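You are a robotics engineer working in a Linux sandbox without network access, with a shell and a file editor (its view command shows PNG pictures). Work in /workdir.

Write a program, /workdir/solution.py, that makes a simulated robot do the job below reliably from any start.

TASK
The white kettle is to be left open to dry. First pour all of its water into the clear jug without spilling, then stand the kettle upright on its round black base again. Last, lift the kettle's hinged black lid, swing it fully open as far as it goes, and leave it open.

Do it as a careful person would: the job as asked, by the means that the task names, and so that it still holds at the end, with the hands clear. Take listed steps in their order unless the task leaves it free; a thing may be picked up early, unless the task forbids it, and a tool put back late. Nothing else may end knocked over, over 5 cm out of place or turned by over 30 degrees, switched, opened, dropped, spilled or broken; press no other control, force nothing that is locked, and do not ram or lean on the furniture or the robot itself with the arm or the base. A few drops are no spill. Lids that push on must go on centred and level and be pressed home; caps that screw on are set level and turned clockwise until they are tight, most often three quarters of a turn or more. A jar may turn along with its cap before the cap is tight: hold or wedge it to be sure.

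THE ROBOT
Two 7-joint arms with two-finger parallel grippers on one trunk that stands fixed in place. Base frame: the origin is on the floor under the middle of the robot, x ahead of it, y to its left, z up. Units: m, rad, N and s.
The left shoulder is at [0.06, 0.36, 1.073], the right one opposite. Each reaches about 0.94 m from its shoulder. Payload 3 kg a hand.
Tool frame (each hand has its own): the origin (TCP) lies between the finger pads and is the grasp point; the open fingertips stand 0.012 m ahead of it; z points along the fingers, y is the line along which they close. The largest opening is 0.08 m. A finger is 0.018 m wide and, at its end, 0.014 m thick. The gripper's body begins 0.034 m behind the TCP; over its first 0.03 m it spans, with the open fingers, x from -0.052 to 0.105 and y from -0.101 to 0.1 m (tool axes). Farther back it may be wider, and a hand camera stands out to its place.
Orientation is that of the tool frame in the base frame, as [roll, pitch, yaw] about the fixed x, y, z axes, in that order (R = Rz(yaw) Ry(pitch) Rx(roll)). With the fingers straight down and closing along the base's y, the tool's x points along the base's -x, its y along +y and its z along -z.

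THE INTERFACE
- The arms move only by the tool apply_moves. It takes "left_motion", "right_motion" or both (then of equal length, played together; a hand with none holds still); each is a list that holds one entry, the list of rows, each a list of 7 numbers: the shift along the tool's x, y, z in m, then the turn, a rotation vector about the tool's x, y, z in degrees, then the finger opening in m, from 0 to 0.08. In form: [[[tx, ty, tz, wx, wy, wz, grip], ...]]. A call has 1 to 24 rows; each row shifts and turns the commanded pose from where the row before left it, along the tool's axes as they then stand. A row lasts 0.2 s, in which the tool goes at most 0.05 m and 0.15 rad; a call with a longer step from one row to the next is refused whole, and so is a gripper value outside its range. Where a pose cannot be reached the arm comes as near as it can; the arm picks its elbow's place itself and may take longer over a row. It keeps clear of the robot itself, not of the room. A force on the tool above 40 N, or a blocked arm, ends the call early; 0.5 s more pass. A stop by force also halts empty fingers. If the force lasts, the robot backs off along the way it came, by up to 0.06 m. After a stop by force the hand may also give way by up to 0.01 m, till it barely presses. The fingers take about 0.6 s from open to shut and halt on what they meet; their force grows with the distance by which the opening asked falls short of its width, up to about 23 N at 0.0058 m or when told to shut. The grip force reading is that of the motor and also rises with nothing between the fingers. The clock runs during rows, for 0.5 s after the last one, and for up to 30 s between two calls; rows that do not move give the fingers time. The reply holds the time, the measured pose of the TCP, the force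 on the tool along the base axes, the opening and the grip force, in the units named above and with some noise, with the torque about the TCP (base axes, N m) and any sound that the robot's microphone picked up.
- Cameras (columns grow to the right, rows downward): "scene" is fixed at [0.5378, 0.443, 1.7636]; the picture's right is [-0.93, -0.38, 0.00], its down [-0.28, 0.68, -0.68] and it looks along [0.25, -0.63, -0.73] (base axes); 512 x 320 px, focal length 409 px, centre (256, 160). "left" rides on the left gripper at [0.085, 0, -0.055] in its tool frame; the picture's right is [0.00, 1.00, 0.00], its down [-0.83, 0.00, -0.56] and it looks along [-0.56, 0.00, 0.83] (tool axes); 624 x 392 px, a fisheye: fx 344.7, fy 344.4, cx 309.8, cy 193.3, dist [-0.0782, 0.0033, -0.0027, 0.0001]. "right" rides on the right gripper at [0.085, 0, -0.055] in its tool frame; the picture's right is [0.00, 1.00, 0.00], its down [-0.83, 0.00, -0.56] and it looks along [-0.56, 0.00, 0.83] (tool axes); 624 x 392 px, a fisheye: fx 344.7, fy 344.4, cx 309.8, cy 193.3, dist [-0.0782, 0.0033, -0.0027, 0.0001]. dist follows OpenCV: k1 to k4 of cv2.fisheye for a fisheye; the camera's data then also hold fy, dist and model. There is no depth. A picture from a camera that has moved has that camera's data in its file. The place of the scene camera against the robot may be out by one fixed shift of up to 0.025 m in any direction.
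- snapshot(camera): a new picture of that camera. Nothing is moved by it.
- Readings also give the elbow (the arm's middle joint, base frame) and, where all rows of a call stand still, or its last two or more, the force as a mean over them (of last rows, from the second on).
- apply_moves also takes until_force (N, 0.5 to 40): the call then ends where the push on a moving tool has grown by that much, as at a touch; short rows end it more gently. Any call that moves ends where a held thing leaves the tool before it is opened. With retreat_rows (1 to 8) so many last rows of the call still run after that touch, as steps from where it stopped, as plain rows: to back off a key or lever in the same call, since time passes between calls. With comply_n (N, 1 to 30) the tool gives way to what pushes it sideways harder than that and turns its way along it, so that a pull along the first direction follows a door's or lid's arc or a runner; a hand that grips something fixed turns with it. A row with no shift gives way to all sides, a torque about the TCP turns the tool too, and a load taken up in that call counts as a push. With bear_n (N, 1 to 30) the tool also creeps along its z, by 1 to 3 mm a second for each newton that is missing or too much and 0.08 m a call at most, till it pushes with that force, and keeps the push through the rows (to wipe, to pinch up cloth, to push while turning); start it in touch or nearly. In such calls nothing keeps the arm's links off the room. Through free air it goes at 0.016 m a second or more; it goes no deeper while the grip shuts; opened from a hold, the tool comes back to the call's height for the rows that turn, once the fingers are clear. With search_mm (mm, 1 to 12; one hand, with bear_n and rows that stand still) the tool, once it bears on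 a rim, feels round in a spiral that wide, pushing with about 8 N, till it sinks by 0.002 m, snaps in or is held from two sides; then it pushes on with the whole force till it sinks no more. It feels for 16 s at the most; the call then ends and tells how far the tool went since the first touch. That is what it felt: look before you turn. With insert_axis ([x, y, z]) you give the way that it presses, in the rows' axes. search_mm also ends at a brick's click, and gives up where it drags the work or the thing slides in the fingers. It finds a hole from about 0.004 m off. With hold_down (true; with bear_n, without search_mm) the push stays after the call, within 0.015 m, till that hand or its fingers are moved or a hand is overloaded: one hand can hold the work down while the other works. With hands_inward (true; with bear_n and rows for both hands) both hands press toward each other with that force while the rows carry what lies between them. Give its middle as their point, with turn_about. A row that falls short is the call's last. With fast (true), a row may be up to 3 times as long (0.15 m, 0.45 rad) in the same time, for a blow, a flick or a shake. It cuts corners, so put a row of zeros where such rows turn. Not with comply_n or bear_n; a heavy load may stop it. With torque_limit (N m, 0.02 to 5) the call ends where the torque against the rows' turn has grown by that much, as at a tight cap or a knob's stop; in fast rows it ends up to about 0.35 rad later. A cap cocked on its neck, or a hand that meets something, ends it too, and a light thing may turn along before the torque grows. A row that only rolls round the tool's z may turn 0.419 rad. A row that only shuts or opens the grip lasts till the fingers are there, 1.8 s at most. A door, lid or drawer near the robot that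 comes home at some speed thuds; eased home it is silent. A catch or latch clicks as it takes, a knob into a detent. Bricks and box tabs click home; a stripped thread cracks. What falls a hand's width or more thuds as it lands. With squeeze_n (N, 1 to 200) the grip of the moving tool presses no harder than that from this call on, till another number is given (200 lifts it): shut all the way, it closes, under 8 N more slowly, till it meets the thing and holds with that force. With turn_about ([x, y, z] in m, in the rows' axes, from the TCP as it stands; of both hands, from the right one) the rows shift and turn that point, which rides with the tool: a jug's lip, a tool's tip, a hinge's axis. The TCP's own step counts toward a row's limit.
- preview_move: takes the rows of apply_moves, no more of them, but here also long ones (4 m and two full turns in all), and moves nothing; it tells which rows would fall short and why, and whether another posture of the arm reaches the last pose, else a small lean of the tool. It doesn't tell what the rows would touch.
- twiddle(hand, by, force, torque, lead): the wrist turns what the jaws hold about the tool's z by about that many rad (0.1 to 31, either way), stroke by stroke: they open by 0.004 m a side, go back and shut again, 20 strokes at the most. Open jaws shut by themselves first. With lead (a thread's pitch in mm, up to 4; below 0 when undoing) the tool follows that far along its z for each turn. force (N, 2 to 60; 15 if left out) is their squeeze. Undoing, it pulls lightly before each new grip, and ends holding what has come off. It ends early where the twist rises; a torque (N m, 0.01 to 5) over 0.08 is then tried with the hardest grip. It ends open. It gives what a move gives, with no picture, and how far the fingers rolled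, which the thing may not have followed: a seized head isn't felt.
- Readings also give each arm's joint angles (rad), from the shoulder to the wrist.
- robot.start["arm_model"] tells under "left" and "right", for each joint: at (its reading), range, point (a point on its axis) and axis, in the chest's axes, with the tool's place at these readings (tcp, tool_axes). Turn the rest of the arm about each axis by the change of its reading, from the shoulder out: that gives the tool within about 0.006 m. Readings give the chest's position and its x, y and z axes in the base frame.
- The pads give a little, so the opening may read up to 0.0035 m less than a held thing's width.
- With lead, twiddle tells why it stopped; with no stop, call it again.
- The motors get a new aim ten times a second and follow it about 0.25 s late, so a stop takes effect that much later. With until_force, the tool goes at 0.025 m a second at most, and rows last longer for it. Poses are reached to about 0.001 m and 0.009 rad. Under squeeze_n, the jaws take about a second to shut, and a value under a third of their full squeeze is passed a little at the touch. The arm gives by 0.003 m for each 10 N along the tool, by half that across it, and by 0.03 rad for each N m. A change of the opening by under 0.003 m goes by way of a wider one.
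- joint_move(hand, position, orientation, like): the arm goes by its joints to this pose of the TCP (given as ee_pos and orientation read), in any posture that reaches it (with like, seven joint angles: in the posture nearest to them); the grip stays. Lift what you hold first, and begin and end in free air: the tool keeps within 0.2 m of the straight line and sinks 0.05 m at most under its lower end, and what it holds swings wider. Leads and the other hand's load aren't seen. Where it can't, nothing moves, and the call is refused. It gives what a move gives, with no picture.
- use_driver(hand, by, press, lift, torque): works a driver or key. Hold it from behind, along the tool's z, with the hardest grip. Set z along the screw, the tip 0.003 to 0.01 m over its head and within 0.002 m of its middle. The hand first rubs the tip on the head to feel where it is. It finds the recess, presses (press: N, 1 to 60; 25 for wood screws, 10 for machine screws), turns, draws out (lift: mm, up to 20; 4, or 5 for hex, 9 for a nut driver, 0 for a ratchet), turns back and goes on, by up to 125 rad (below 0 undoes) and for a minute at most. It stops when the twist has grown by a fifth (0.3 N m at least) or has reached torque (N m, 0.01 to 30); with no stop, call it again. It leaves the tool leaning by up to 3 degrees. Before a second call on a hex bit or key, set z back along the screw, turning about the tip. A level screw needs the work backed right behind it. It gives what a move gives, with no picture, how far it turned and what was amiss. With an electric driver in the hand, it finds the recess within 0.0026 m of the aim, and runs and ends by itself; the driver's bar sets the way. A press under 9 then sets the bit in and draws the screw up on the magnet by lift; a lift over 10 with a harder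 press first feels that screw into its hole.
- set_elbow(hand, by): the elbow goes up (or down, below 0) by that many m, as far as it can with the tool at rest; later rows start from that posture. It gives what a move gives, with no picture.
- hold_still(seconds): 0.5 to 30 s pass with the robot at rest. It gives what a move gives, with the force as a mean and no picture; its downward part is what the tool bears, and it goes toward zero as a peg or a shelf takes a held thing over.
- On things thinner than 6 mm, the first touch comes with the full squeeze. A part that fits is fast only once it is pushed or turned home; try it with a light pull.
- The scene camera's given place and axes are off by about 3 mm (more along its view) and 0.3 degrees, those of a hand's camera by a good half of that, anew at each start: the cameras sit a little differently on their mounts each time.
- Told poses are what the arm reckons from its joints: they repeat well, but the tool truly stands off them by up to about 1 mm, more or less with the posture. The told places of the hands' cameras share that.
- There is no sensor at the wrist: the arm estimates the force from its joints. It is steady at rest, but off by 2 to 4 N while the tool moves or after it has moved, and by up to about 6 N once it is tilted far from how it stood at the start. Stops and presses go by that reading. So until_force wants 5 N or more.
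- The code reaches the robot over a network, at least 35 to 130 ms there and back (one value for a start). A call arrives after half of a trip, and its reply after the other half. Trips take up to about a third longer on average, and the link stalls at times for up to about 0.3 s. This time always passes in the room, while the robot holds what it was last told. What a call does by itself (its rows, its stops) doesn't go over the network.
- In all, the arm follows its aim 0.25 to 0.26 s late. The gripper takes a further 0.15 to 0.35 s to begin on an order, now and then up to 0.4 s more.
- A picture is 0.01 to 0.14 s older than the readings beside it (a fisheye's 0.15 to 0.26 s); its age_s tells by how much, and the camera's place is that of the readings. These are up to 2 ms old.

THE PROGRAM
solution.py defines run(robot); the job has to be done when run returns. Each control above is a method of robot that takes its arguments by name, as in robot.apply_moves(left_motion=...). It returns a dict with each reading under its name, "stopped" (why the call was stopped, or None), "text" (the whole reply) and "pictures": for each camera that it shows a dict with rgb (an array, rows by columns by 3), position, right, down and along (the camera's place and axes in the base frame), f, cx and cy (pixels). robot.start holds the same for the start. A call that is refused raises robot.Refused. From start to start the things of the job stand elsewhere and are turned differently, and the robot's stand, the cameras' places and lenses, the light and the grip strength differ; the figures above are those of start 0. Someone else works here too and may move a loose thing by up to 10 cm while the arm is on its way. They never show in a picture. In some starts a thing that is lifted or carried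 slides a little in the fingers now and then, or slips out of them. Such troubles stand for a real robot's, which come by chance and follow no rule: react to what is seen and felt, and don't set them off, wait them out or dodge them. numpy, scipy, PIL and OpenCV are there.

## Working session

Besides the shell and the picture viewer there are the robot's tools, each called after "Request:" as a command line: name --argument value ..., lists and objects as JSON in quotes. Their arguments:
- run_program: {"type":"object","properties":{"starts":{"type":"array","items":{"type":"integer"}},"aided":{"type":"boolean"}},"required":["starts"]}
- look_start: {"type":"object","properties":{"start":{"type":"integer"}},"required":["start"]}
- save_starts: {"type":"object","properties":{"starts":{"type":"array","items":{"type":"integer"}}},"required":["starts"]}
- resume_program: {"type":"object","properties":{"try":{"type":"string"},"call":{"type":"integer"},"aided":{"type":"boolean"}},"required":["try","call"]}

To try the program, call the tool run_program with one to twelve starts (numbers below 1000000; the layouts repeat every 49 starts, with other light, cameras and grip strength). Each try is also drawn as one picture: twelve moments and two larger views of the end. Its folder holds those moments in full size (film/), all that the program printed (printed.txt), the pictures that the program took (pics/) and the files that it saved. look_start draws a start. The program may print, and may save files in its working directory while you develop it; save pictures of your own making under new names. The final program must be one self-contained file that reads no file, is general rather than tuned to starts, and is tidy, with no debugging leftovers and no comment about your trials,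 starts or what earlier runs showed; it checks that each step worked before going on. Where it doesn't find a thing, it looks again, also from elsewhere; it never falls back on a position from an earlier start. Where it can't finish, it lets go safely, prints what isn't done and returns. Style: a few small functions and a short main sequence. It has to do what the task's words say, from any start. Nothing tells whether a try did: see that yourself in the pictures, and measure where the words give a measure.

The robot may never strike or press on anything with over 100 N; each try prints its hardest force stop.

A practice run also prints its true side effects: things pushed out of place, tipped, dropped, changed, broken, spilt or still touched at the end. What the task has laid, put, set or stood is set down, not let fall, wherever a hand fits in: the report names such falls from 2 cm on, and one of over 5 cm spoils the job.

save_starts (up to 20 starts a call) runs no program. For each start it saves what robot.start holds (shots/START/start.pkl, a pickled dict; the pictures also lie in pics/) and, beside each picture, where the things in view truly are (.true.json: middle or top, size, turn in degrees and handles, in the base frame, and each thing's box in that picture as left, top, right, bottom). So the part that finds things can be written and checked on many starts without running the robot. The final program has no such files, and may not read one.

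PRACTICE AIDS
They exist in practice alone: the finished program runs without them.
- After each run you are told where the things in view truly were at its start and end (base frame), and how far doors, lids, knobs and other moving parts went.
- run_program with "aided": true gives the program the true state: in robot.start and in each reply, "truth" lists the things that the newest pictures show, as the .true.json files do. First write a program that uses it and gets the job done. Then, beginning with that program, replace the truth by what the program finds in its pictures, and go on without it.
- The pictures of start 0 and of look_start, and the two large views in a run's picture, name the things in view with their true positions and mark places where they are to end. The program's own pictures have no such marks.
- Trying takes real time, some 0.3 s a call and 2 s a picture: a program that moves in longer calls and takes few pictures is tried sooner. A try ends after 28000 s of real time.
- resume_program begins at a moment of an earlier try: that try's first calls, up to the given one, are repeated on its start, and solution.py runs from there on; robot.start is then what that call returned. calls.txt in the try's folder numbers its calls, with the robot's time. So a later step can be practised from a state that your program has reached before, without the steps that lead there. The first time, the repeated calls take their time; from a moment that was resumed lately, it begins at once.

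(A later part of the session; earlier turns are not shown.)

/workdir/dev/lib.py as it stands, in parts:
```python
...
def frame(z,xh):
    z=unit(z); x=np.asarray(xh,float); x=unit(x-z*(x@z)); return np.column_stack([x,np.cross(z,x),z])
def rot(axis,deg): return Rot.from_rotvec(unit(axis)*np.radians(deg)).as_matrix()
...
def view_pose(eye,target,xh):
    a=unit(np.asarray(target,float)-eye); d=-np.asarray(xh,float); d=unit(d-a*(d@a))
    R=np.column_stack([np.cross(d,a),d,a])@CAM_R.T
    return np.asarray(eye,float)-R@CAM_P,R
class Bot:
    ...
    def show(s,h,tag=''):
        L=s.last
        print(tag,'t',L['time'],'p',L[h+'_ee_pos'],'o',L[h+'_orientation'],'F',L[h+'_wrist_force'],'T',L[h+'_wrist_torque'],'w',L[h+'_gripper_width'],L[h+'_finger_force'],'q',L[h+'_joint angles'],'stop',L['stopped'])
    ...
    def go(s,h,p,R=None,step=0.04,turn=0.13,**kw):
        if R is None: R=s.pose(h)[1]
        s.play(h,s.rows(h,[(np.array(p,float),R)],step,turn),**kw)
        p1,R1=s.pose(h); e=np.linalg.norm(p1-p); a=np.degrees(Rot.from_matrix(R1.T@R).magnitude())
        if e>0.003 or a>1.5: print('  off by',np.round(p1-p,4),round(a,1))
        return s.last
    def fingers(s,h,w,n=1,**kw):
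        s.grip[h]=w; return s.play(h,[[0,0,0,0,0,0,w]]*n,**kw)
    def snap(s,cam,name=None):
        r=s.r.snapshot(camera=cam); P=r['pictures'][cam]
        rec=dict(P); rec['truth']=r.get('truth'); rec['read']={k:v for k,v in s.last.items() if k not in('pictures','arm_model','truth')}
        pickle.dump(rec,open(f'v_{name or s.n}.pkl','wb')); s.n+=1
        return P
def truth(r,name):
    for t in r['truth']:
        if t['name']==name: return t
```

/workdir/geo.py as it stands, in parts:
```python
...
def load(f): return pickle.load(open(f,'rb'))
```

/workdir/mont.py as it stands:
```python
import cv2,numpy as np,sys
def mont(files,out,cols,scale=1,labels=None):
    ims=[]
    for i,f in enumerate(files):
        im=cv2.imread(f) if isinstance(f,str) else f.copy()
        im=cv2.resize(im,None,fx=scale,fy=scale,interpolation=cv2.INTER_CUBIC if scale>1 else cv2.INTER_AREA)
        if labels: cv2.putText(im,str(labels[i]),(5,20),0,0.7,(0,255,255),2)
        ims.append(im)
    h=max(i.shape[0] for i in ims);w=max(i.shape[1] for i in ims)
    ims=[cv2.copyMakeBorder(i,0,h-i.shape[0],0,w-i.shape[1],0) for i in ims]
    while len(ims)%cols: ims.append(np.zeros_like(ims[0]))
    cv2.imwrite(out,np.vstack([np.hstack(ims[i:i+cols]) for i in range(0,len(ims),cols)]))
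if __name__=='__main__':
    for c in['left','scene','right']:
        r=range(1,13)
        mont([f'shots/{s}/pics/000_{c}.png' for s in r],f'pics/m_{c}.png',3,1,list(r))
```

View /workdir/pics/a.png

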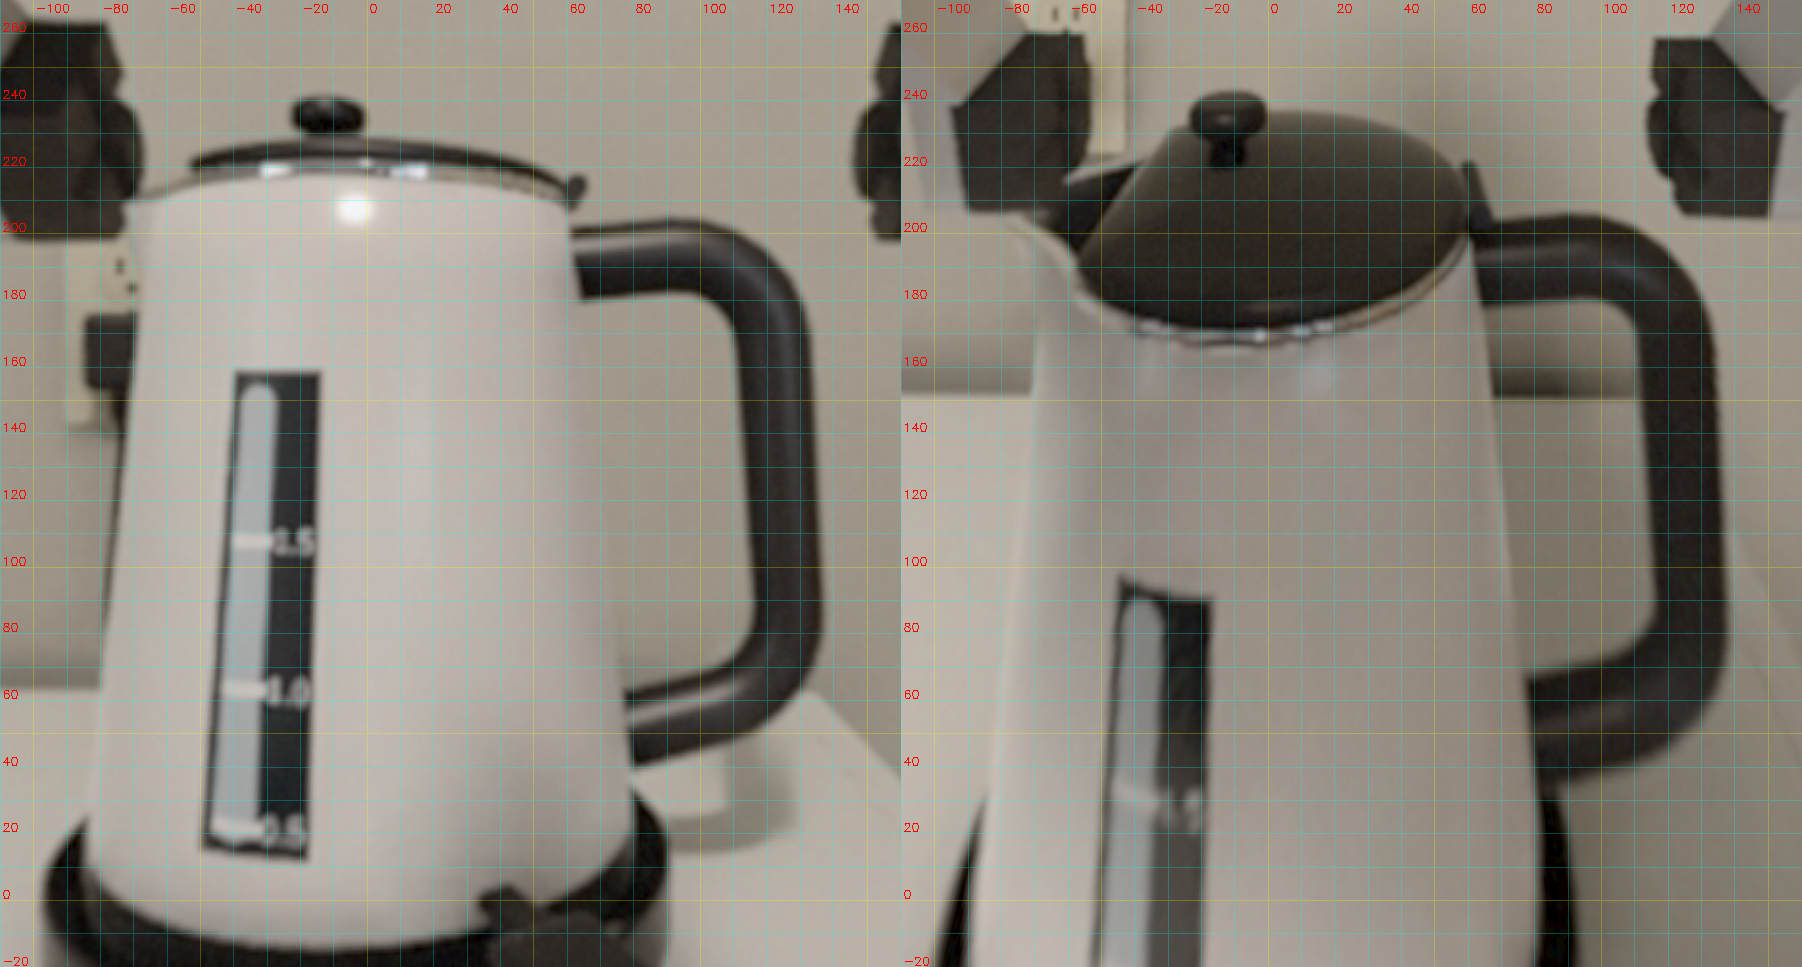

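View /workdir/pics/b.png

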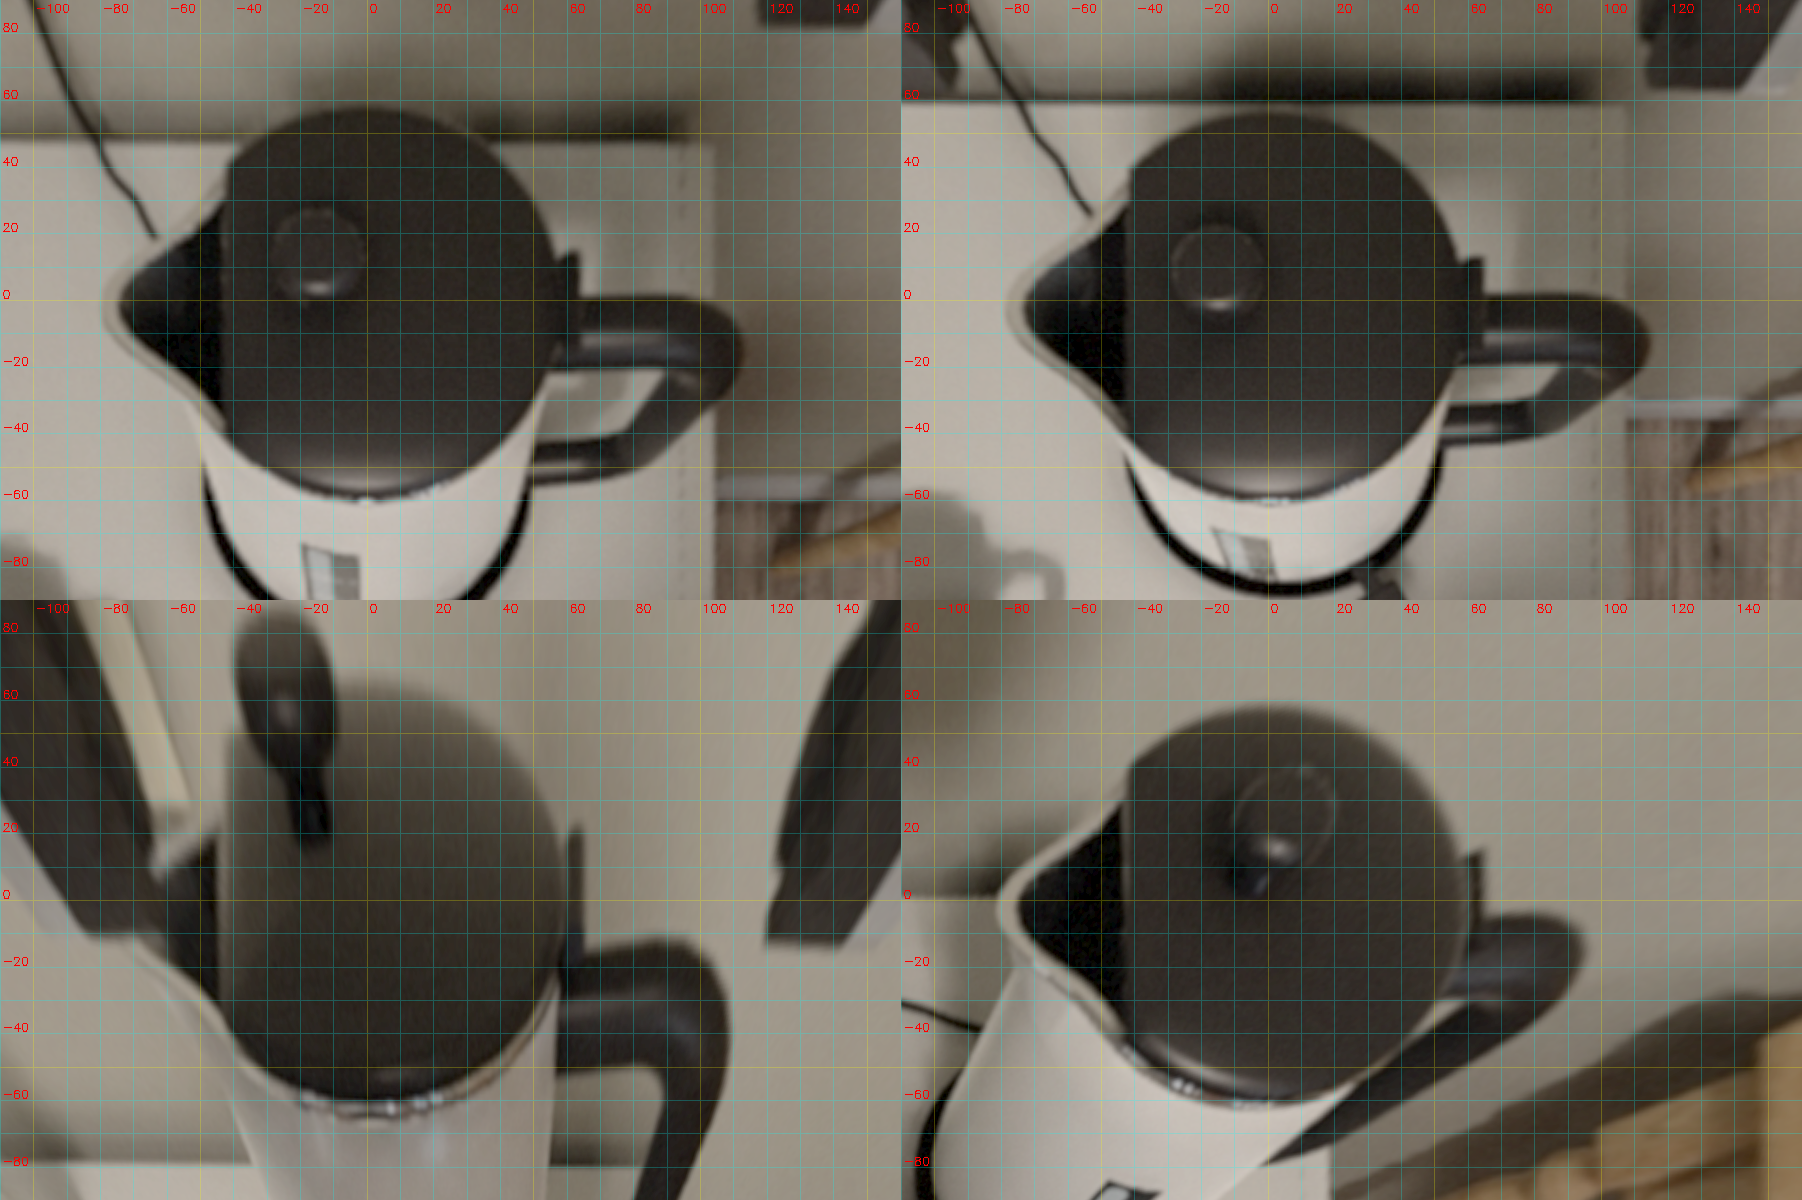

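```bash
cd /workdir; cat > kin.py <<'E'
import numpy as np,pickle
from scipy.spatial.transform import Rotation as Rot
def rmat(a,t):
    K=np.array([[0,-a[2],a[1]],[a[2],0,-a[0]],[-a[1],a[0],0]]); return np.eye(3)+np.sin(t)*K+(1-np.cos(t))*K@K
def logm(R):
    v=np.array([R[2,1]-R[1,2],R[0,2]-R[2,0],R[1,0]-R[0,1]])/2; s=np.linalg.norm(v); c=(np.trace(R)-1)/2
    return v*(np.arctan2(s,c)/s if s>1e-9 else 1)
class Arm:
    def __init__(s,start,h):
        m=start['arm_model'][h]; s.at=np.array(m['at']); s.lim=np.array(m['range']); c=np.array(start['chest position'])
        s.pt=np.array(m['point'])+c; s.ax=np.array(m['axis']); s.ax/=np.linalg.norm(s.ax,axis=1)[:,None]
        s.tcp=np.array(m['tcp'])+c; s.R0=Rot.from_matrix(np.array(m['tool_axes']).T).as_matrix()
    def fk(s,q):
        R=np.eye(3);t=np.zeros(3);P=[];A=[]
        for i in range(7):
            P.append(R@s.pt[i]+t);A.append(R@s.ax[i])
            Ri=rmat(s.ax[i],q[i]-s.at[i]); t=t+R@(s.pt[i]-Ri@s.pt[i]); R=R@Ri
        return R@s.tcp+t,R@s.R0,np.array(P),np.array(A)
    def ik(s,p,R,q,margin=0.05,it=60):
        q=np.array(q,float); lo=s.lim[:,0]+margin; hi=s.lim[:,1]-margin; lo[3]=0.5
        for _ in range(it):
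            p0,R0,P,A=s.fk(q); e=np.r_[p-p0,0.3*logm(R@R0.T)]
            if np.linalg.norm(e)<2e-4: break
            J=np.vstack([np.cross(A,p0-P).T,0.3*A.T])
            for _2 in range(3):
                d=J.T@np.linalg.solve(J@J.T+1e-4*np.eye(6)+0.05*(e@e)*np.eye(6),e)
                bad=((q<=lo)&(d<0))|((q>=hi)&(d>0))
                if not bad.any(): break
                J=J.copy();J[:,bad]=0
            d*=min(1,0.3/(np.abs(d).max()+1e-9)); q=np.clip(q+d,lo,hi)
        return q,np.linalg.norm(e)
E
cat > dev/e2.py <<'E'
def run(robot):
    b=Bot(robot)
    k=truth(robot.start,'kettle')
    K=np.array([k['centre'][0],k['centre'][1]+0.0315,0.8])
    phi=np.radians(50)
    z=np.array([np.sin(phi),np.cos(phi),0]); R=frame(z,[0,0,-1]); R=rot([1,0,0],-3)@R
    G=K+[0,-0.1235,0.145]
    p,Rv=view_pose(K+[-0.30,0.15,0.25],K+[0,-0.03,0.12],[-1,0.3,-1])
    b.go('left',p,Rv); b.show('left')
    b.go('right',G-0.12*R[:,2]+[0,0,0.1],R); b.show('right')
    b.fingers('right',0.045)
    b.go('right',G-0.08*R[:,2],R); b.show('right'); b.snap('right','a')
    b.go('right',G+0.002*R[:,2],R,until_force=10); b.show('right'); b.snap('right','b'); b.snap('left','c')
    b.last=robot.hold_still(seconds=1); b.show('right','before')
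    b.fingers('right',0.0); b.show('right','grip')
    for i in range(5):
        b.go('right',G+0.002*R[:,2]+[0,0,0.008*(i+1)],R,step=0.004); b.show('right',i)
        b.snap('left',f'd{i}'); print(truth(robot.snapshot(camera='scene'),'kettle'))
    b.last=robot.hold_still(seconds=5); b.show('right','held'); print(truth(robot.snapshot(camera='scene'),'kettle'))
    b.snap('right','e')
E
cat dev/lib.py dev/e2.py > solution.py
cat > vw.py <<'E'
import sys,glob,pickle,os
from mont import mont
d=sorted(glob.glob('runs/*'))[-1] if len(sys.argv)<2 or sys.argv[1]=='-' else glob.glob('runs/'+sys.argv[1]+'*')[0]
pat=sys.argv[2] if len(sys.argv)>2 else ''
fs=sorted(glob.glob(d+f'/v_{pat}*.pkl'))
ims=[]
for f in fs:
    c=pickle.load(open(f,'rb')); im=c['rgb'][...,::-1]
    if c['down'][2]>0.05 : im=im[::-1,::-1]
    ims.append(im.copy())
mont(ims,'pics/a.png',3,1,[os.path.basename(f)[2:-4] for f in fs])
E
```

```text
(no output)
```

Request:
run_program --starts '[1]' --aided true

```text
start 1: the program ran to its end; ended at 30 s after 28 calls; force stops 0; side effects: kettle is still touched; kettle lid was not taken as far as it goes; picture: runs/005_start1/film.png
truly, at the start (base frame, m): kettle middle [0.73, -0.184, 0.914], turned -90.0 degrees; water jug middle [0.813, 0.188, 0.905], turned -20.0 degrees; kettle lid middle [0.73, -0.156, 1.015], turned to -0.0 degrees (shut 0.0, open 82.0)
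truly, at the end (base frame, m): kettle middle [0.714, -0.193, 0.937], turned -82.0 degrees; water jug middle [0.813, 0.188, 0.905], turned -20.0 degrees; kettle base top [0.73, -0.152, 0.817], turned 180.0 degrees; kettle lid middle [0.728, -0.144, 1.028], turned to -0.0 degrees (shut 0.0, open 82.0); kettle switch middle [0.609, -0.242, 0.887], turned to -0.0 degrees (shut 0.0, open 14.0); kettle base middle [0.73, -0.152, 0.811], turned -90.0 degrees; mug middle [0.6, 0.03, 0.847], turned -80.0 degrees; mug middle [0.61, 0.16, 0.847], turned -110.0 degrees; kettle base cord middle [0.887, -0.041, 0.833]; kettle base plug middle [0.932, 0.0, 0.97], turned -90.0 degrees; teaspoon middle [0.6, 0.28, 0.807], turned -170.0 degrees
truly, parts that move: kettle lid turns from 0 (shut) to 82 (open) degrees: -0 at the start, -0 to -0 on the way, -0 at the end; kettle switch turns from 0 (shut) to 14 (open) degrees: 0 at the start, 0 to 0 on the way, -0 at the end
, -1.564] F [-2.6, 1.6, 2.0] T [-0.17, 0.35, -0.04] w 0.0449 0.1 q [1.951, -1.724, -1.868, 2.129, -0.705, -0.316, -1.168] stop None
grip t 16.3 p [0.731, -0.2752, 0.9451] o [-2.243, 1.518, -1.543] F [-2.9, 3.0, 1.3] T [-0.15, 0.23, -0.14] w 0.0229 31.2 q [1.951, -1.724, -1.868, 2.129, -0.707, -0.316, -1.169] stop None
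0 t 17.5 p [0.7324, -0.2746, 0.9525] o [-2.144, 1.503, -1.452] F [-2.0, 1.5, -6.1] T [-0.67, 0.1, -0.25] w 0.0229 31.0 q [1.963, -1.688, -1.868, 2.135, -0.691, -0.339, -1.164] stop None
{'name': 'kettle', 'centre': [0.728, -0.185, 0.919], 'size': [0.219, 0.156, 0.196], 'yaw': -88.0, 'tilt': 3, 'foot_top_z': [0.814, 1.023], 'handles': [[0.732, -0.278, 0.937]]}
1 t 19.1 p [0.7315, -0.2756, 0.9607] o [-2.415, 1.536, -1.718] F [-1.4, 3.5, -7.1] T [-0.65, -0.01, -0.44] w 0.0231 30.7 q [1.951, -1.695, -1.85, 2.143, -0.681, -0.323, -1.143] stop None
{'name': 'kettle', 'centre': [0.722, -0.187, 0.924], 'size': [0.219, 0.156, 0.196], 'yaw': -86.0, 'tilt': 7, 'foot_top_z': [0.812, 1.035], 'handles': [[0.73, -0.279, 0.945]]}
2 t 20.6 p [0.7316, -0.2745, 0.9697] o [-2.273, 1.516, -1.567] F [-1.5, 2.4, -7.3] T [-0.66, -0.08, -0.1] w 0.0231 30.8 q [1.957, -1.656, -1.845, 2.15, -0.668, -0.326, -1.136] stop None
{'name': 'kettle', 'centre': [0.719, -0.189, 0.928], 'size': [0.219, 0.156, 0.196], 'yaw': -84.0, 'tilt': 10, 'foot_top_z': [0.81, 1.047], 'handles': [[0.73, -0.279, 0.954]]}
3 t 21.9 p [0.7314, -0.2745, 0.9768] o [-2.307, 1.515, -1.615] F [-1.0, 2.3, -7.9] T [-0.58, -0.12, -0.25] w 0.0233 31.2 q [1.963, -1.621, -1.845, 2.161, -0.648, -0.353, -1.124] stop None
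{'name': 'kettle', 'centre': [0.716, -0.19, 0.932], 'size': [0.219, 0.156, 0.196], 'yaw': -83.0, 'tilt': 13, 'foot_top_z': [0.808, 1.057], 'handles': [[0.729, -0.28, 0.961]]}
4 t 23.4 p [0.7312, -0.2748, 0.9849] o [-2.211, 1.522, -1.51] F [-2.1, 2.9, -9.3] T [-0.68, -0.09, -0.25] w 0.0237 31.0 q [1.955, -1.625, -1.829, 2.162, -0.651, -0.335, -1.119] stop None
{'name': 'kettle', 'centre': [0.714, -0.193, 0.937], 'size': [0.219, 0.156, 0.196], 'yaw': -82.0, 'tilt': 16, 'foot_top_z': [0.806, 1.067], 'handles': [[0.729, -0.281, 0.969]]}
held t 29.4 p [0.7312, -0.2749, 0.9848] o [-2.218, 1.524, -1.516] F [-2.2, 2.9, -8.7] T [-0.55, -0.12, -0.22] w 0.0237 31.0 q [1.955, -1.625, -1.829, 2.162, -0.651, -0.333, -1.119] stop None
{'name': 'kettle', 'centre': [0.714, -0.193, 0.937], 'size': [0.219, 0.156, 0.196], 'yaw': -82.0, 'tilt': 16, 'foot_top_z': [0.806, 1.067], 'handles': [[0.729, -0.281, 0.969]]}
```

```bash
cd /workdir; head -8 runs/005_start1/printed.txt; python3 vw.py
```

```text
 t 2.6 p [0.5197, -0.0472, 1.0543] o [-2.916, 0.601, 2.8] F [-3.7, 0.8, 3.7] T [0.21, 0.02, 0.21] w 0.08 0.0 q [0.543, 0.035, 0.18, 2.334, -0.017, 0.138, 0.325] stop None
 t 5.9 p [0.6383, -0.3505, 1.0483] o [-2.295, 1.517, -1.592] F [-2.6, 2.0, 1.0] T [-0.18, 0.07, -0.39] w 0.08 0.0 q [1.534, -1.573, -1.595, 2.546, 0.08, -0.237, -1.707] stop None
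 t 9.0 p [0.6689, -0.3269, 0.9477] o [-2.344, 1.517, -1.644] F [-1.8, 3.1, 3.1] T [-0.09, 0.29, -0.14] w 0.0449 0.1 q [1.682, -1.717, -1.899, 2.36, -0.651, -0.26, -1.278] stop None
 t 13.2 p [0.7311, -0.2754, 0.9452] o [-2.264, 1.519, -1.564] F [-2.3, 1.7, 1.7] T [-0.21, 0.16, -0.13] w 0.0449 0.0 q [1.951, -1.724, -1.868, 2.129, -0.705, -0.316, -1.168] stop None
before t 15.1 p [0.731, -0.2754, 0.9451] o [-2.264, 1.519, -1.564] F [-2.6, 1.6, 2.0] T [-0.17, 0.35, -0.04] w 0.0449 0.1 q [1.951, -1.724, -1.868, 2.129, -0.705, -0.316, -1.168] stop None
grip t 16.3 p [0.731, -0.2752, 0.9451] o [-2.243, 1.518, -1.543] F [-2.9, 3.0, 1.3] T [-0.15, 0.23, -0.14] w 0.0229 31.2 q [1.951, -1.724, -1.868, 2.129, -0.707, -0.316, -1.169] stop None
0 t 17.5 p [0.7324, -0.2746, 0.9525] o [-2.144, 1.503, -1.452] F [-2.0, 1.5, -6.1] T [-0.67, 0.1, -0.25] w 0.0229 31.0 q [1.963, -1.688, -1.868, 2.135, -0.691, -0.339, -1.164] stop None
{'name': 'kettle', 'centre': [0.728, -0.185, 0.919], 'size': [0.219, 0.156, 0.196], 'yaw': -88.0, 'tilt': 3, 'foot_top_z': [0.814, 1.023], 'handles': [[0.732, -0.278, 0.937]]}
```

View /workdir/pics/a.png

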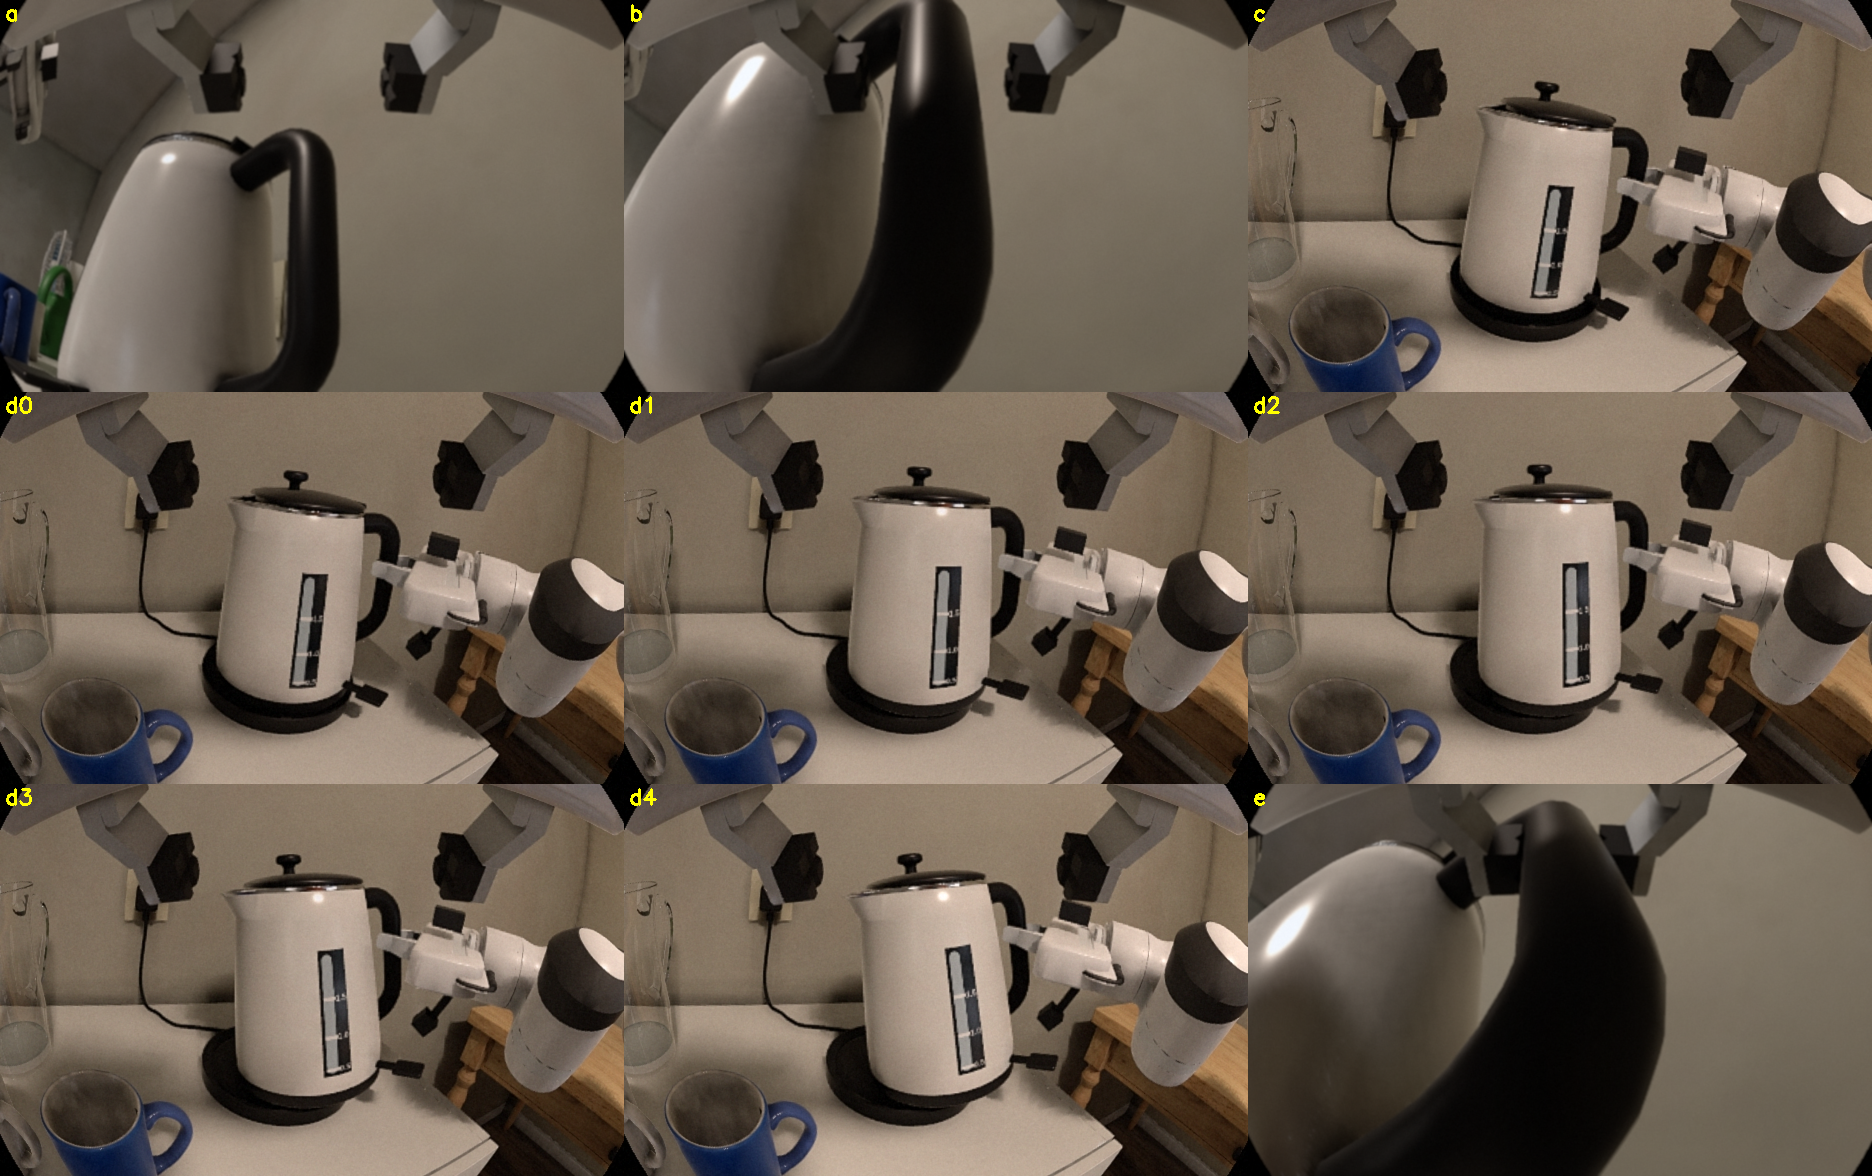

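View /workdir/runs/005_start1/film.png

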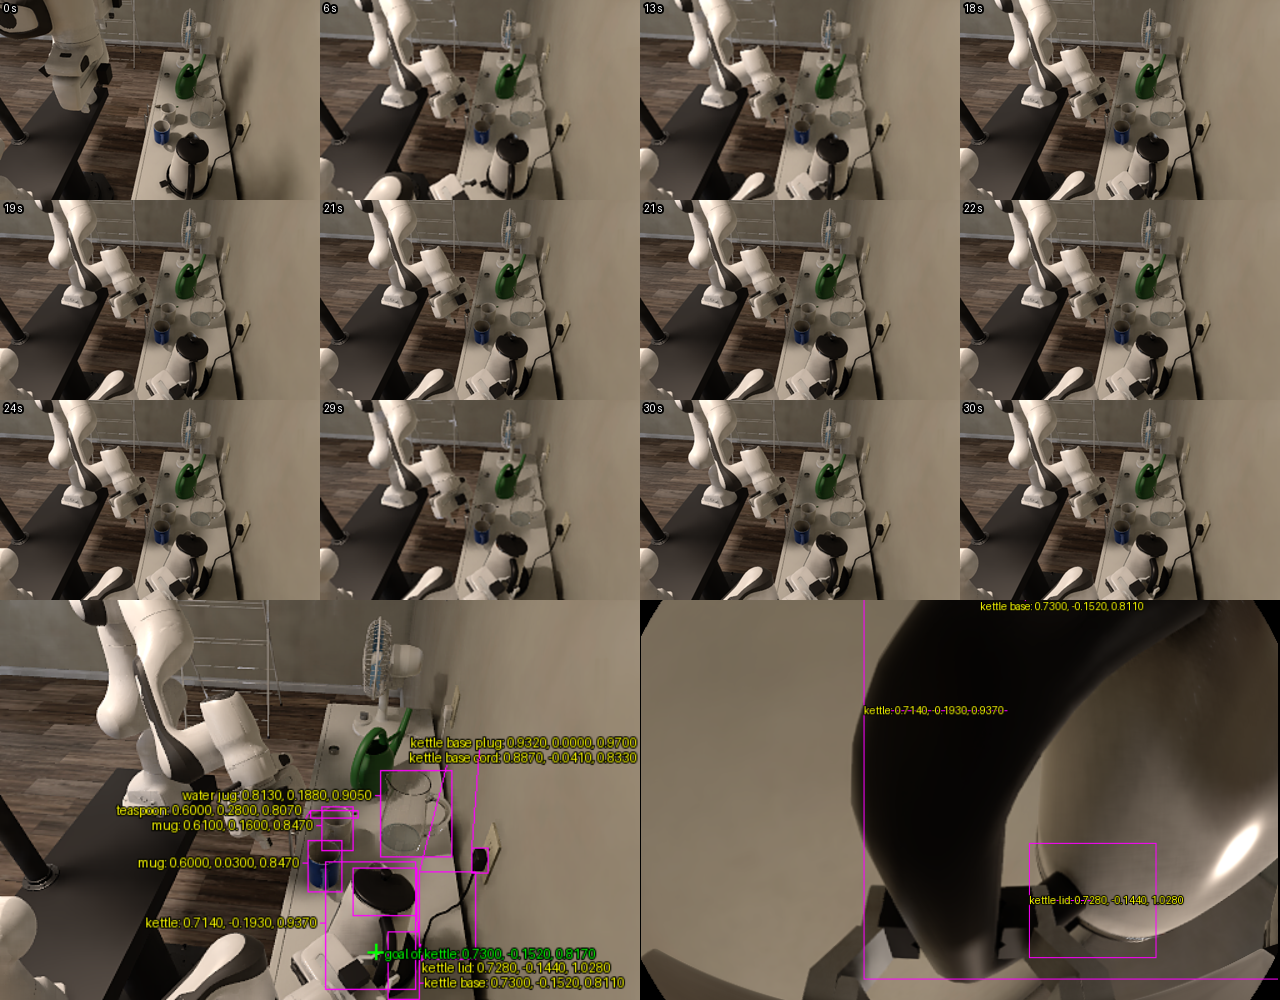

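```bash
cd /workdir; cat > reach.py <<'E'
import json,numpy as np,pickle
from kin import *
exec(open('dev/lib.py').read())
def things(s):
    T={}
    for c in ['scene','left','right']:
        for t in json.load(open(f'shots/{s}/pics/000_{c}.true.json'))['things']: T.setdefault(t['name'],t)
    k=T['kettle'];j=T['water jug']; K=np.array([k['centre'][0],k['centre'][1]+0.0315,0.8])
    a=np.radians(j['yaw']); J=np.array([j['centre'][0]-0.028*np.cos(a),j['centre'][1]-0.028*np.sin(a),0.8])
    return K,J,j['yaw']
if __name__=='__main__':
  for s in range(49):
    K,J,y=things(s); st=pickle.load(open(f'shots/{s}/start.pkl','rb')); A=Arm(st,'left')
    # kettle frame: x to spout, z up
    phi=60; Rg=frame([np.cos(np.radians(phi)),-np.sin(np.radians(phi)),0],[1,0,0]); g=np.array([-0.084,0,0.192]); lip=np.array([0.078,0,0.21])
    q=A.at; out=[]
    Rk=rot([0,0,1],20); 
    q,e=A.ik(np.array([0.5,0.0,1.15]),Rk@Rg,q); q,e=A.ik(K+Rk@g,Rk@Rg,q); out.append(e); q0=q
    for th in(0,30,60,90,120):
        Rk=rot([0,0,1],60)@rot([0,1,0],th); L=J+[0,0,0.25]-0.02*rot([0,0,1],60)[:,0]
        q,e=A.ik(L+Rk@(g-lip),Rk@Rg,q); out.append(e)
    print(s,np.round(J-K,3)[:2],'dR %.2f dL %.2f'%(np.hypot(*(J[:2]-[.06,-.36])),np.hypot(*(J[:2]-[.06,.36]))),np.round(np.array(out)*1000).astype(int),np.round(q0,1),np.round(q,1))
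E
python3 reach.py
```

```text
0 [0.069 0.255] dR 0.89 dL 0.85 [105  59  61   0   0   0] [ 2.8 -1.7 -1.6  1.6 -2.8  0.5 -0.4] [ 2.7 -1.6 -1.2  1.2 -1.7  0.8  0.5]
1 [0.057 0.35 ] dR 0.92 dL 0.74 [87  0  0  0  0  0] [ 2.8 -1.5 -1.7  1.7 -2.8  0.7 -0.1] [ 2.2 -1.6 -1.3  1.6 -1.4  0.8  0.5]
2 [0.136 0.287] dR 1.01 dL 0.87 [ 65 100   0   0   0   0] [ 2.8 -1.7 -1.6  1.5 -2.8  0.4 -0.4] [ 2.8 -1.6 -0.9  0.8 -1.6  1.   0.1]
3 [0.05 0.32] dR 0.89 dL 0.75 [85  0  0  0  0  0] [ 2.8 -1.5 -1.6  1.7 -2.8  0.7 -0.2] [ 2.3 -1.6 -1.2  1.6 -1.6  0.8  0.5]
4 [0.116 0.273] dR 0.95 dL 0.81 [78  0  0  0  0  0] [ 2.8 -1.2 -1.8  1.8 -2.8  0.7  0.2] [ 2.4 -1.5 -1.3  1.3 -1.4  0.7  0.3]
5 [0.069 0.34 ] dR 0.96 dL 0.81 [ 76 102   0   0   0   0] [ 2.8 -1.7 -1.6  1.5 -2.8  0.5 -0.4] [ 2.5 -1.7 -1.1  1.3 -1.5  0.9  0.3]
6 [0.103 0.307] dR 0.97 dL 0.85 [ 76 104   0   0   0   0] [ 2.8 -1.7 -1.6  1.5 -2.8  0.5 -0.4] [ 2.7 -1.7 -1.   1.1 -1.6  0.9  0.2]
7 [0.085 0.249] dR 0.93 dL 0.85 [77 35  0  0  0  0] [ 2.8 -1.7 -1.6  1.5 -2.8  0.5 -0.4] [ 2.7 -1.7 -1.1  1.2 -1.7  0.9  0.4]
8 [0.036 0.291] dR 0.91 dL 0.79 [76  0  0  0  0  0] [ 2.8 -1.7 -1.6  1.5 -2.8  0.5 -0.4] [ 2.4 -1.6 -1.2  1.5 -1.6  0.8  0.5]
9 [0.1   0.342] dR 0.99 dL 0.84 [ 76 101   0   0   0   0] [ 2.8 -1.7 -1.6  1.5 -2.8  0.5 -0.4] [ 2.6 -1.7 -1.   1.1 -1.5  0.9  0.2]
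10 [0.047 0.324] dR 0.96 dL 0.78 [ 65 100   0   0   0   0] [ 2.8 -1.7 -1.6  1.5 -2.8  0.4 -0.4] [ 2.3 -1.7 -1.1  1.4 -1.5  0.9  0.3]
11 [0.101 0.34 ] dR 0.95 dL 0.79 [87  0  0  0  0  0] [ 2.8 -1.5 -1.7  1.7 -2.8  0.7 -0.1] [ 2.3 -1.5 -1.3  1.4 -1.3  0.7  0.3]
12 [0.102 0.364] dR 0.99 dL 0.78 [75 95  0  0  0  0] [ 2.7 -1.7 -1.6  1.7 -2.8  0.5 -0.4] [ 2.3 -1.7 -1.1  1.4 -1.4  0.9  0.2]
13 [0.092 0.295] dR 0.94 dL 0.78 [75  0  0  0  0  0] [ 2.7 -1.7 -1.6  1.7 -2.8  0.5 -0.4] [ 2.3 -1.5 -1.3  1.5 -1.4  0.7  0.4]
14 [0.133 0.366] dR 1.02 dL 0.81 [75 95  0  0  0  0] [ 2.7 -1.7 -1.6  1.7 -2.8  0.5 -0.4] [ 2.4 -1.7 -1.1  1.2 -1.4  0.9  0.2]
15 [0.071 0.358] dR 0.93 dL 0.76 [87  0  0  0  0  0] [ 2.8 -1.5 -1.7  1.7 -2.8  0.7 -0.1] [ 2.2 -1.5 -1.3  1.6 -1.4  0.7  0.4]
16 [0.077 0.284] dR 0.92 dL 0.77 [75  0  0  0  0  0] [ 2.7 -1.7 -1.6  1.7 -2.8  0.5 -0.4] [ 2.3 -1.6 -1.3  1.5 -1.5  0.8  0.4]
17 [0.1   0.338] dR 0.94 dL 0.79 [85  0  0  0  0  0] [ 2.8 -1.5 -1.6  1.7 -2.8  0.7 -0.2] [ 2.3 -1.5 -1.3  1.4 -1.3  0.7  0.4]
18 [0.039 0.309] dR 0.91 dL 0.73 [77  0  0  0  0  0] [ 2.8 -1.  -1.9  1.8 -2.8  0.6  0.4] [ 2.1 -1.5 -1.3  1.7 -1.4  0.7  0.5]
19 [0.087 0.247] dR 0.88 dL 0.80 [87 18  0  0  0  0] [ 2.8 -1.5 -1.7  1.7 -2.8  0.7 -0.1] [ 2.5 -1.7 -1.1  1.4 -1.7  0.8  0.5]
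20 [0.072 0.285] dR 0.89 dL 0.78 [85  0  0  0  0  0] [ 2.8 -1.5 -1.6  1.7 -2.8  0.7 -0.2] [ 2.4 -1.7 -1.2  1.5 -1.6  0.8  0.5]
21 [0.109 0.358] dR 0.99 dL 0.79 [75 96  0  0  0  0] [ 2.7 -1.7 -1.6  1.7 -2.8  0.5 -0.4] [ 2.3 -1.7 -1.1  1.4 -1.4  0.9  0.2]
22 [0.042 0.292] dR 0.94 dL 0.78 [65  0  0  0  0  0] [ 2.8 -1.7 -1.6  1.5 -2.8  0.4 -0.4] [ 2.3 -1.5 -1.3  1.5 -1.4  0.7  0.4]
23 [0.106 0.337] dR 0.95 dL 0.80 [86  0  0  0  0  0] [ 2.8 -1.5 -1.7  1.7 -2.8  0.7 -0.1] [ 2.4 -1.5 -1.3  1.4 -1.3  0.7  0.3]
24 [0.043 0.234] dR 0.91 dL 0.80 [65  0  0  0  0  0] [ 2.8 -1.7 -1.6  1.5 -2.8  0.4 -0.4] [ 2.5 -1.6 -1.2  1.4 -1.6  0.8  0.5]
25 [0.053 0.332] dR 0.92 dL 0.81 [105   2   0   0   0   0] [ 2.8 -1.7 -1.6  1.6 -2.8  0.5 -0.4] [ 2.5 -1.6 -1.2  1.4 -1.6  0.8  0.4]
26 [0.106 0.268] dR 0.91 dL 0.81 [87 12  0  0  0  0] [ 2.8 -1.5 -1.7  1.7 -2.8  0.7 -0.1] [ 2.6 -1.7 -1.1  1.3 -1.6  0.9  0.4]
27 [0.069 0.351] dR 0.93 dL 0.76 [87  0  0  0  0  0] [ 2.8 -1.5 -1.7  1.7 -2.8  0.7 -0.1] [ 2.2 -1.6 -1.3  1.6 -1.4  0.7  0.4]
28 [0.069 0.269] dR 0.88 dL 0.78 [86  0  0  0  0  0] [ 2.8 -1.5 -1.7  1.7 -2.8  0.7 -0.1] [ 2.4 -1.7 -1.2  1.5 -1.7  0.8  0.6]
29 [0.042 0.346] dR 0.91 dL 0.79 [104   0   0   0   0   0] [ 2.8 -1.7 -1.6  1.6 -2.8  0.5 -0.4] [ 2.4 -1.6 -1.2  1.4 -1.5  0.8  0.5]
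30 [0.13  0.293] dR 0.99 dL 0.88 [ 76 104   0   0   0   0] [ 2.8 -1.7 -1.6  1.5 -2.8  0.5 -0.4] [ 2.8 -1.6 -1.1  0.8 -1.5  0.9  0.1]
31 [0.106 0.35 ] dR 0.96 dL 0.79 [85  0  0  0  0  0] [ 2.8 -1.5 -1.6  1.7 -2.8  0.7 -0.2] [ 2.3 -1.5 -1.3  1.4 -1.3  0.7  0.3]
32 [0.087 0.319] dR 0.92 dL 0.78 [87  0  0  0  0  0] [ 2.8 -1.5 -1.7  1.7 -2.8  0.7 -0.1] [ 2.4 -1.6 -1.3  1.5 -1.5  0.8  0.4]
33 [0.075 0.287] dR 0.92 dL 0.77 [75  0  0  0  0  0] [ 2.7 -1.7 -1.6  1.7 -2.8  0.5 -0.4] [ 2.3 -1.6 -1.3  1.5 -1.4  0.8  0.4]
34 [0.038 0.32 ] dR 0.92 dL 0.78 [76  0  0  0  0  0] [ 2.8 -1.7 -1.6  1.5 -2.8  0.5 -0.4] [ 2.4 -1.6 -1.2  1.5 -1.5  0.8  0.4]
35 [0.034 0.295] dR 0.94 dL 0.77 [65  0  0  0  0  0] [ 2.8 -1.7 -1.6  1.5 -2.8  0.4 -0.4] [ 2.3 -1.6 -1.3  1.5 -1.4  0.7  0.4]
36 [0.126 0.343] dR 1.00 dL 0.80 [75 97  0  0  0  0] [ 2.7 -1.7 -1.6  1.7 -2.8  0.5 -0.4] [ 2.4 -1.7 -1.1  1.3 -1.5  0.9  0.2]
37 [0.066 0.309] dR 0.90 dL 0.76 [87  0  0  0  0  0] [ 2.8 -1.5 -1.7  1.7 -2.8  0.7 -0.1] [ 2.3 -1.6 -1.2  1.6 -1.6  0.8  0.5]
38 [0.13  0.352] dR 0.98 dL 0.82 [87  0  0  0  0  0] [ 2.8 -1.5 -1.7  1.7 -2.8  0.7 -0.1] [ 2.4 -1.5 -1.4  1.3 -1.2  0.7  0.2]
39 [0.103 0.321] dR 0.94 dL 0.80 [85  0  0  0  0  0] [ 2.8 -1.5 -1.6  1.7 -2.8  0.7 -0.2] [ 2.4 -1.5 -1.3  1.4 -1.4  0.7  0.4]
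40 [0.057 0.331] dR 0.97 dL 0.79 [65 99  0  0  0  0] [ 2.8 -1.7 -1.6  1.5 -2.8  0.4 -0.4] [ 2.4 -1.7 -1.1  1.4 -1.5  0.9  0.3]
41 [0.073 0.277] dR 0.90 dL 0.84 [104  44  26   0   0   0] [ 2.8 -1.7 -1.6  1.6 -2.8  0.5 -0.4] [ 2.7 -1.7 -1.1  1.2 -1.7  0.9  0.4]
42 [0.02 0.36] dR 0.89 dL 0.71 [77  0  0  0  0  0] [ 2.8 -1.7 -1.6  1.6 -2.8  0.5 -0.4] [ 2.1 -1.7 -1.2  1.8 -1.5  0.8  0.5]
43 [0.052 0.315] dR 0.89 dL 0.75 [87  0  0  0  0  0] [ 2.8 -1.5 -1.7  1.7 -2.8  0.7 -0.1] [ 2.3 -1.7 -1.2  1.6 -1.6  0.8  0.5]
44 [0.119 0.33 ] dR 1.00 dL 0.86 [ 76 101   0   0   0   0] [ 2.8 -1.7 -1.6  1.5 -2.8  0.5 -0.4] [ 2.7 -1.7 -0.9  1.  -1.6  1.   0.2]
45 [0.152 0.355] dR 1.00 dL 0.84 [87  0  0  0  0  0] [ 2.8 -1.5 -1.7  1.7 -2.8  0.7 -0.1] [ 2.5 -1.4 -1.4  1.1 -1.1  0.7  0.1]
46 [0.049 0.295] dR 0.92 dL 0.80 [77  0  0  0  0  0] [ 2.8 -1.7 -1.6  1.5 -2.8  0.5 -0.4] [ 2.5 -1.6 -1.2  1.4 -1.5  0.8  0.4]
47 [0.135 0.328] dR 1.00 dL 0.82 [75 98  0  0  0  0] [ 2.7 -1.7 -1.6  1.7 -2.8  0.5 -0.4] [ 2.5 -1.7 -1.1  1.2 -1.5  0.9  0.2]
48 [0.105 0.304] dR 0.97 dL 0.85 [ 76 105   0   0   0   0] [ 2.8 -1.7 -1.6  1.5 -2.8  0.5 -0.4] [ 2.7 -1.7 -1.   1.1 -1.6  0.9  0.2]
```

```bash
cd /workdir; cat > reach2.py <<'E'
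from reach import *
rng=np.random.default_rng(0)
def sols(A,p,R,n=40):
    out=[]
    for _ in range(n):
        q0=rng.uniform(A.lim[:,0],A.lim[:,1]); q0[3]=rng.uniform(0.6,2); q0[5]=rng.uniform(-.3,1.5)
        q,e=A.ik(p,R,q0,it=80)
        if e<5e-4: out.append(q)
    return sorted(out,key=lambda q:q[4])
if __name__=='__main__':
    s=0
    K,J,y=things(s); st=pickle.load(open(f'shots/{s}/start.pkl','rb')); A=Arm(st,'left')
    for side in (1,-1):
        phi=60; Rg=frame([np.cos(np.radians(phi)),-np.sin(np.radians(phi)),0],[side,0,0]); g=np.array([-0.084,0,0.192]); lip=np.array([0.078,0,0.21])
        Rk=rot([0,0,1],20)
        print('side',side)
        for q in sols(A,K+Rk@g,Rk@Rg):
            if q[1]>0 or abs(q[0])<1.6: print('  ',np.round(q,2),'elbow',np.round(A.fk(q)[2][3],2))
        K2,J,y=things(30)
        Rk=rot([0,0,1],60)@rot([0,1,0],110); L=J+[0,0,0.24]-0.02*rot([0,0,1],60)[:,0]
        print(' pour')
        for q in sols(A,L+Rk@(g-lip),Rk@Rg):
            if q[1]>0 or abs(q[0])<1.6: print('  ',np.round(q,2),'elbow',np.round(A.fk(q)[2][3],2))
E
python3 reach2.py
```

```text
side 1
 pour
   [-0.3   0.92  0.9   1.06 -0.1   0.43 -0.27] elbow [0.35 0.38 1.22]
   [-0.26  0.88  0.8   1.06  0.05  0.43 -0.34] elbow [0.35 0.37 1.23]
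   [-0.14  0.81  0.59  1.05  0.34  0.45 -0.48] elbow [0.34 0.35 1.24]
   [-0.12  0.81  0.56  1.04  0.38  0.46 -0.5 ] elbow [0.34 0.35 1.24]
   [-0.04  0.78  0.42  1.03  0.54  0.48 -0.57] elbow [0.34 0.34 1.25]
   [-0.04  0.78  0.41  1.03  0.55  0.48 -0.58] elbow [0.34 0.34 1.25]
   [-0.01  0.77  0.35  1.02  0.61  0.5  -0.6 ] elbow [0.34 0.33 1.25]
   [ 0.19  0.75 -0.    0.99  0.93  0.58 -0.71] elbow [0.33 0.31 1.25]
   [ 0.33  0.77 -0.25  0.98  1.13  0.65 -0.76] elbow [0.33 0.29 1.24]
   [ 0.46  0.81 -0.51  0.96  1.34  0.74 -0.79] elbow [0.33 0.27 1.24]
   [ 0.53  0.85 -0.67  0.96  1.46  0.79 -0.8 ] elbow [0.33 0.26 1.23]
   [ 0.64  0.94 -0.96  0.96  1.69  0.89 -0.8 ] elbow [0.33 0.24 1.22]
   [ 0.76  1.18 -1.46  0.99  2.12  1.1  -0.73] elbow [0.33 0.22 1.18]
side -1
 pour
   [-0.41  1.5   1.87  0.96 -1.47  0.79 -2.98] elbow [0.38 0.41 1.12]
   [-0.44  1.29  1.51  0.98 -1.05  0.62 -3.03] elbow [0.37 0.42 1.16]
   [-0.39  1.06  1.15  1.03 -0.51  0.48 -3.22] elbow [0.36 0.4  1.2 ]
```

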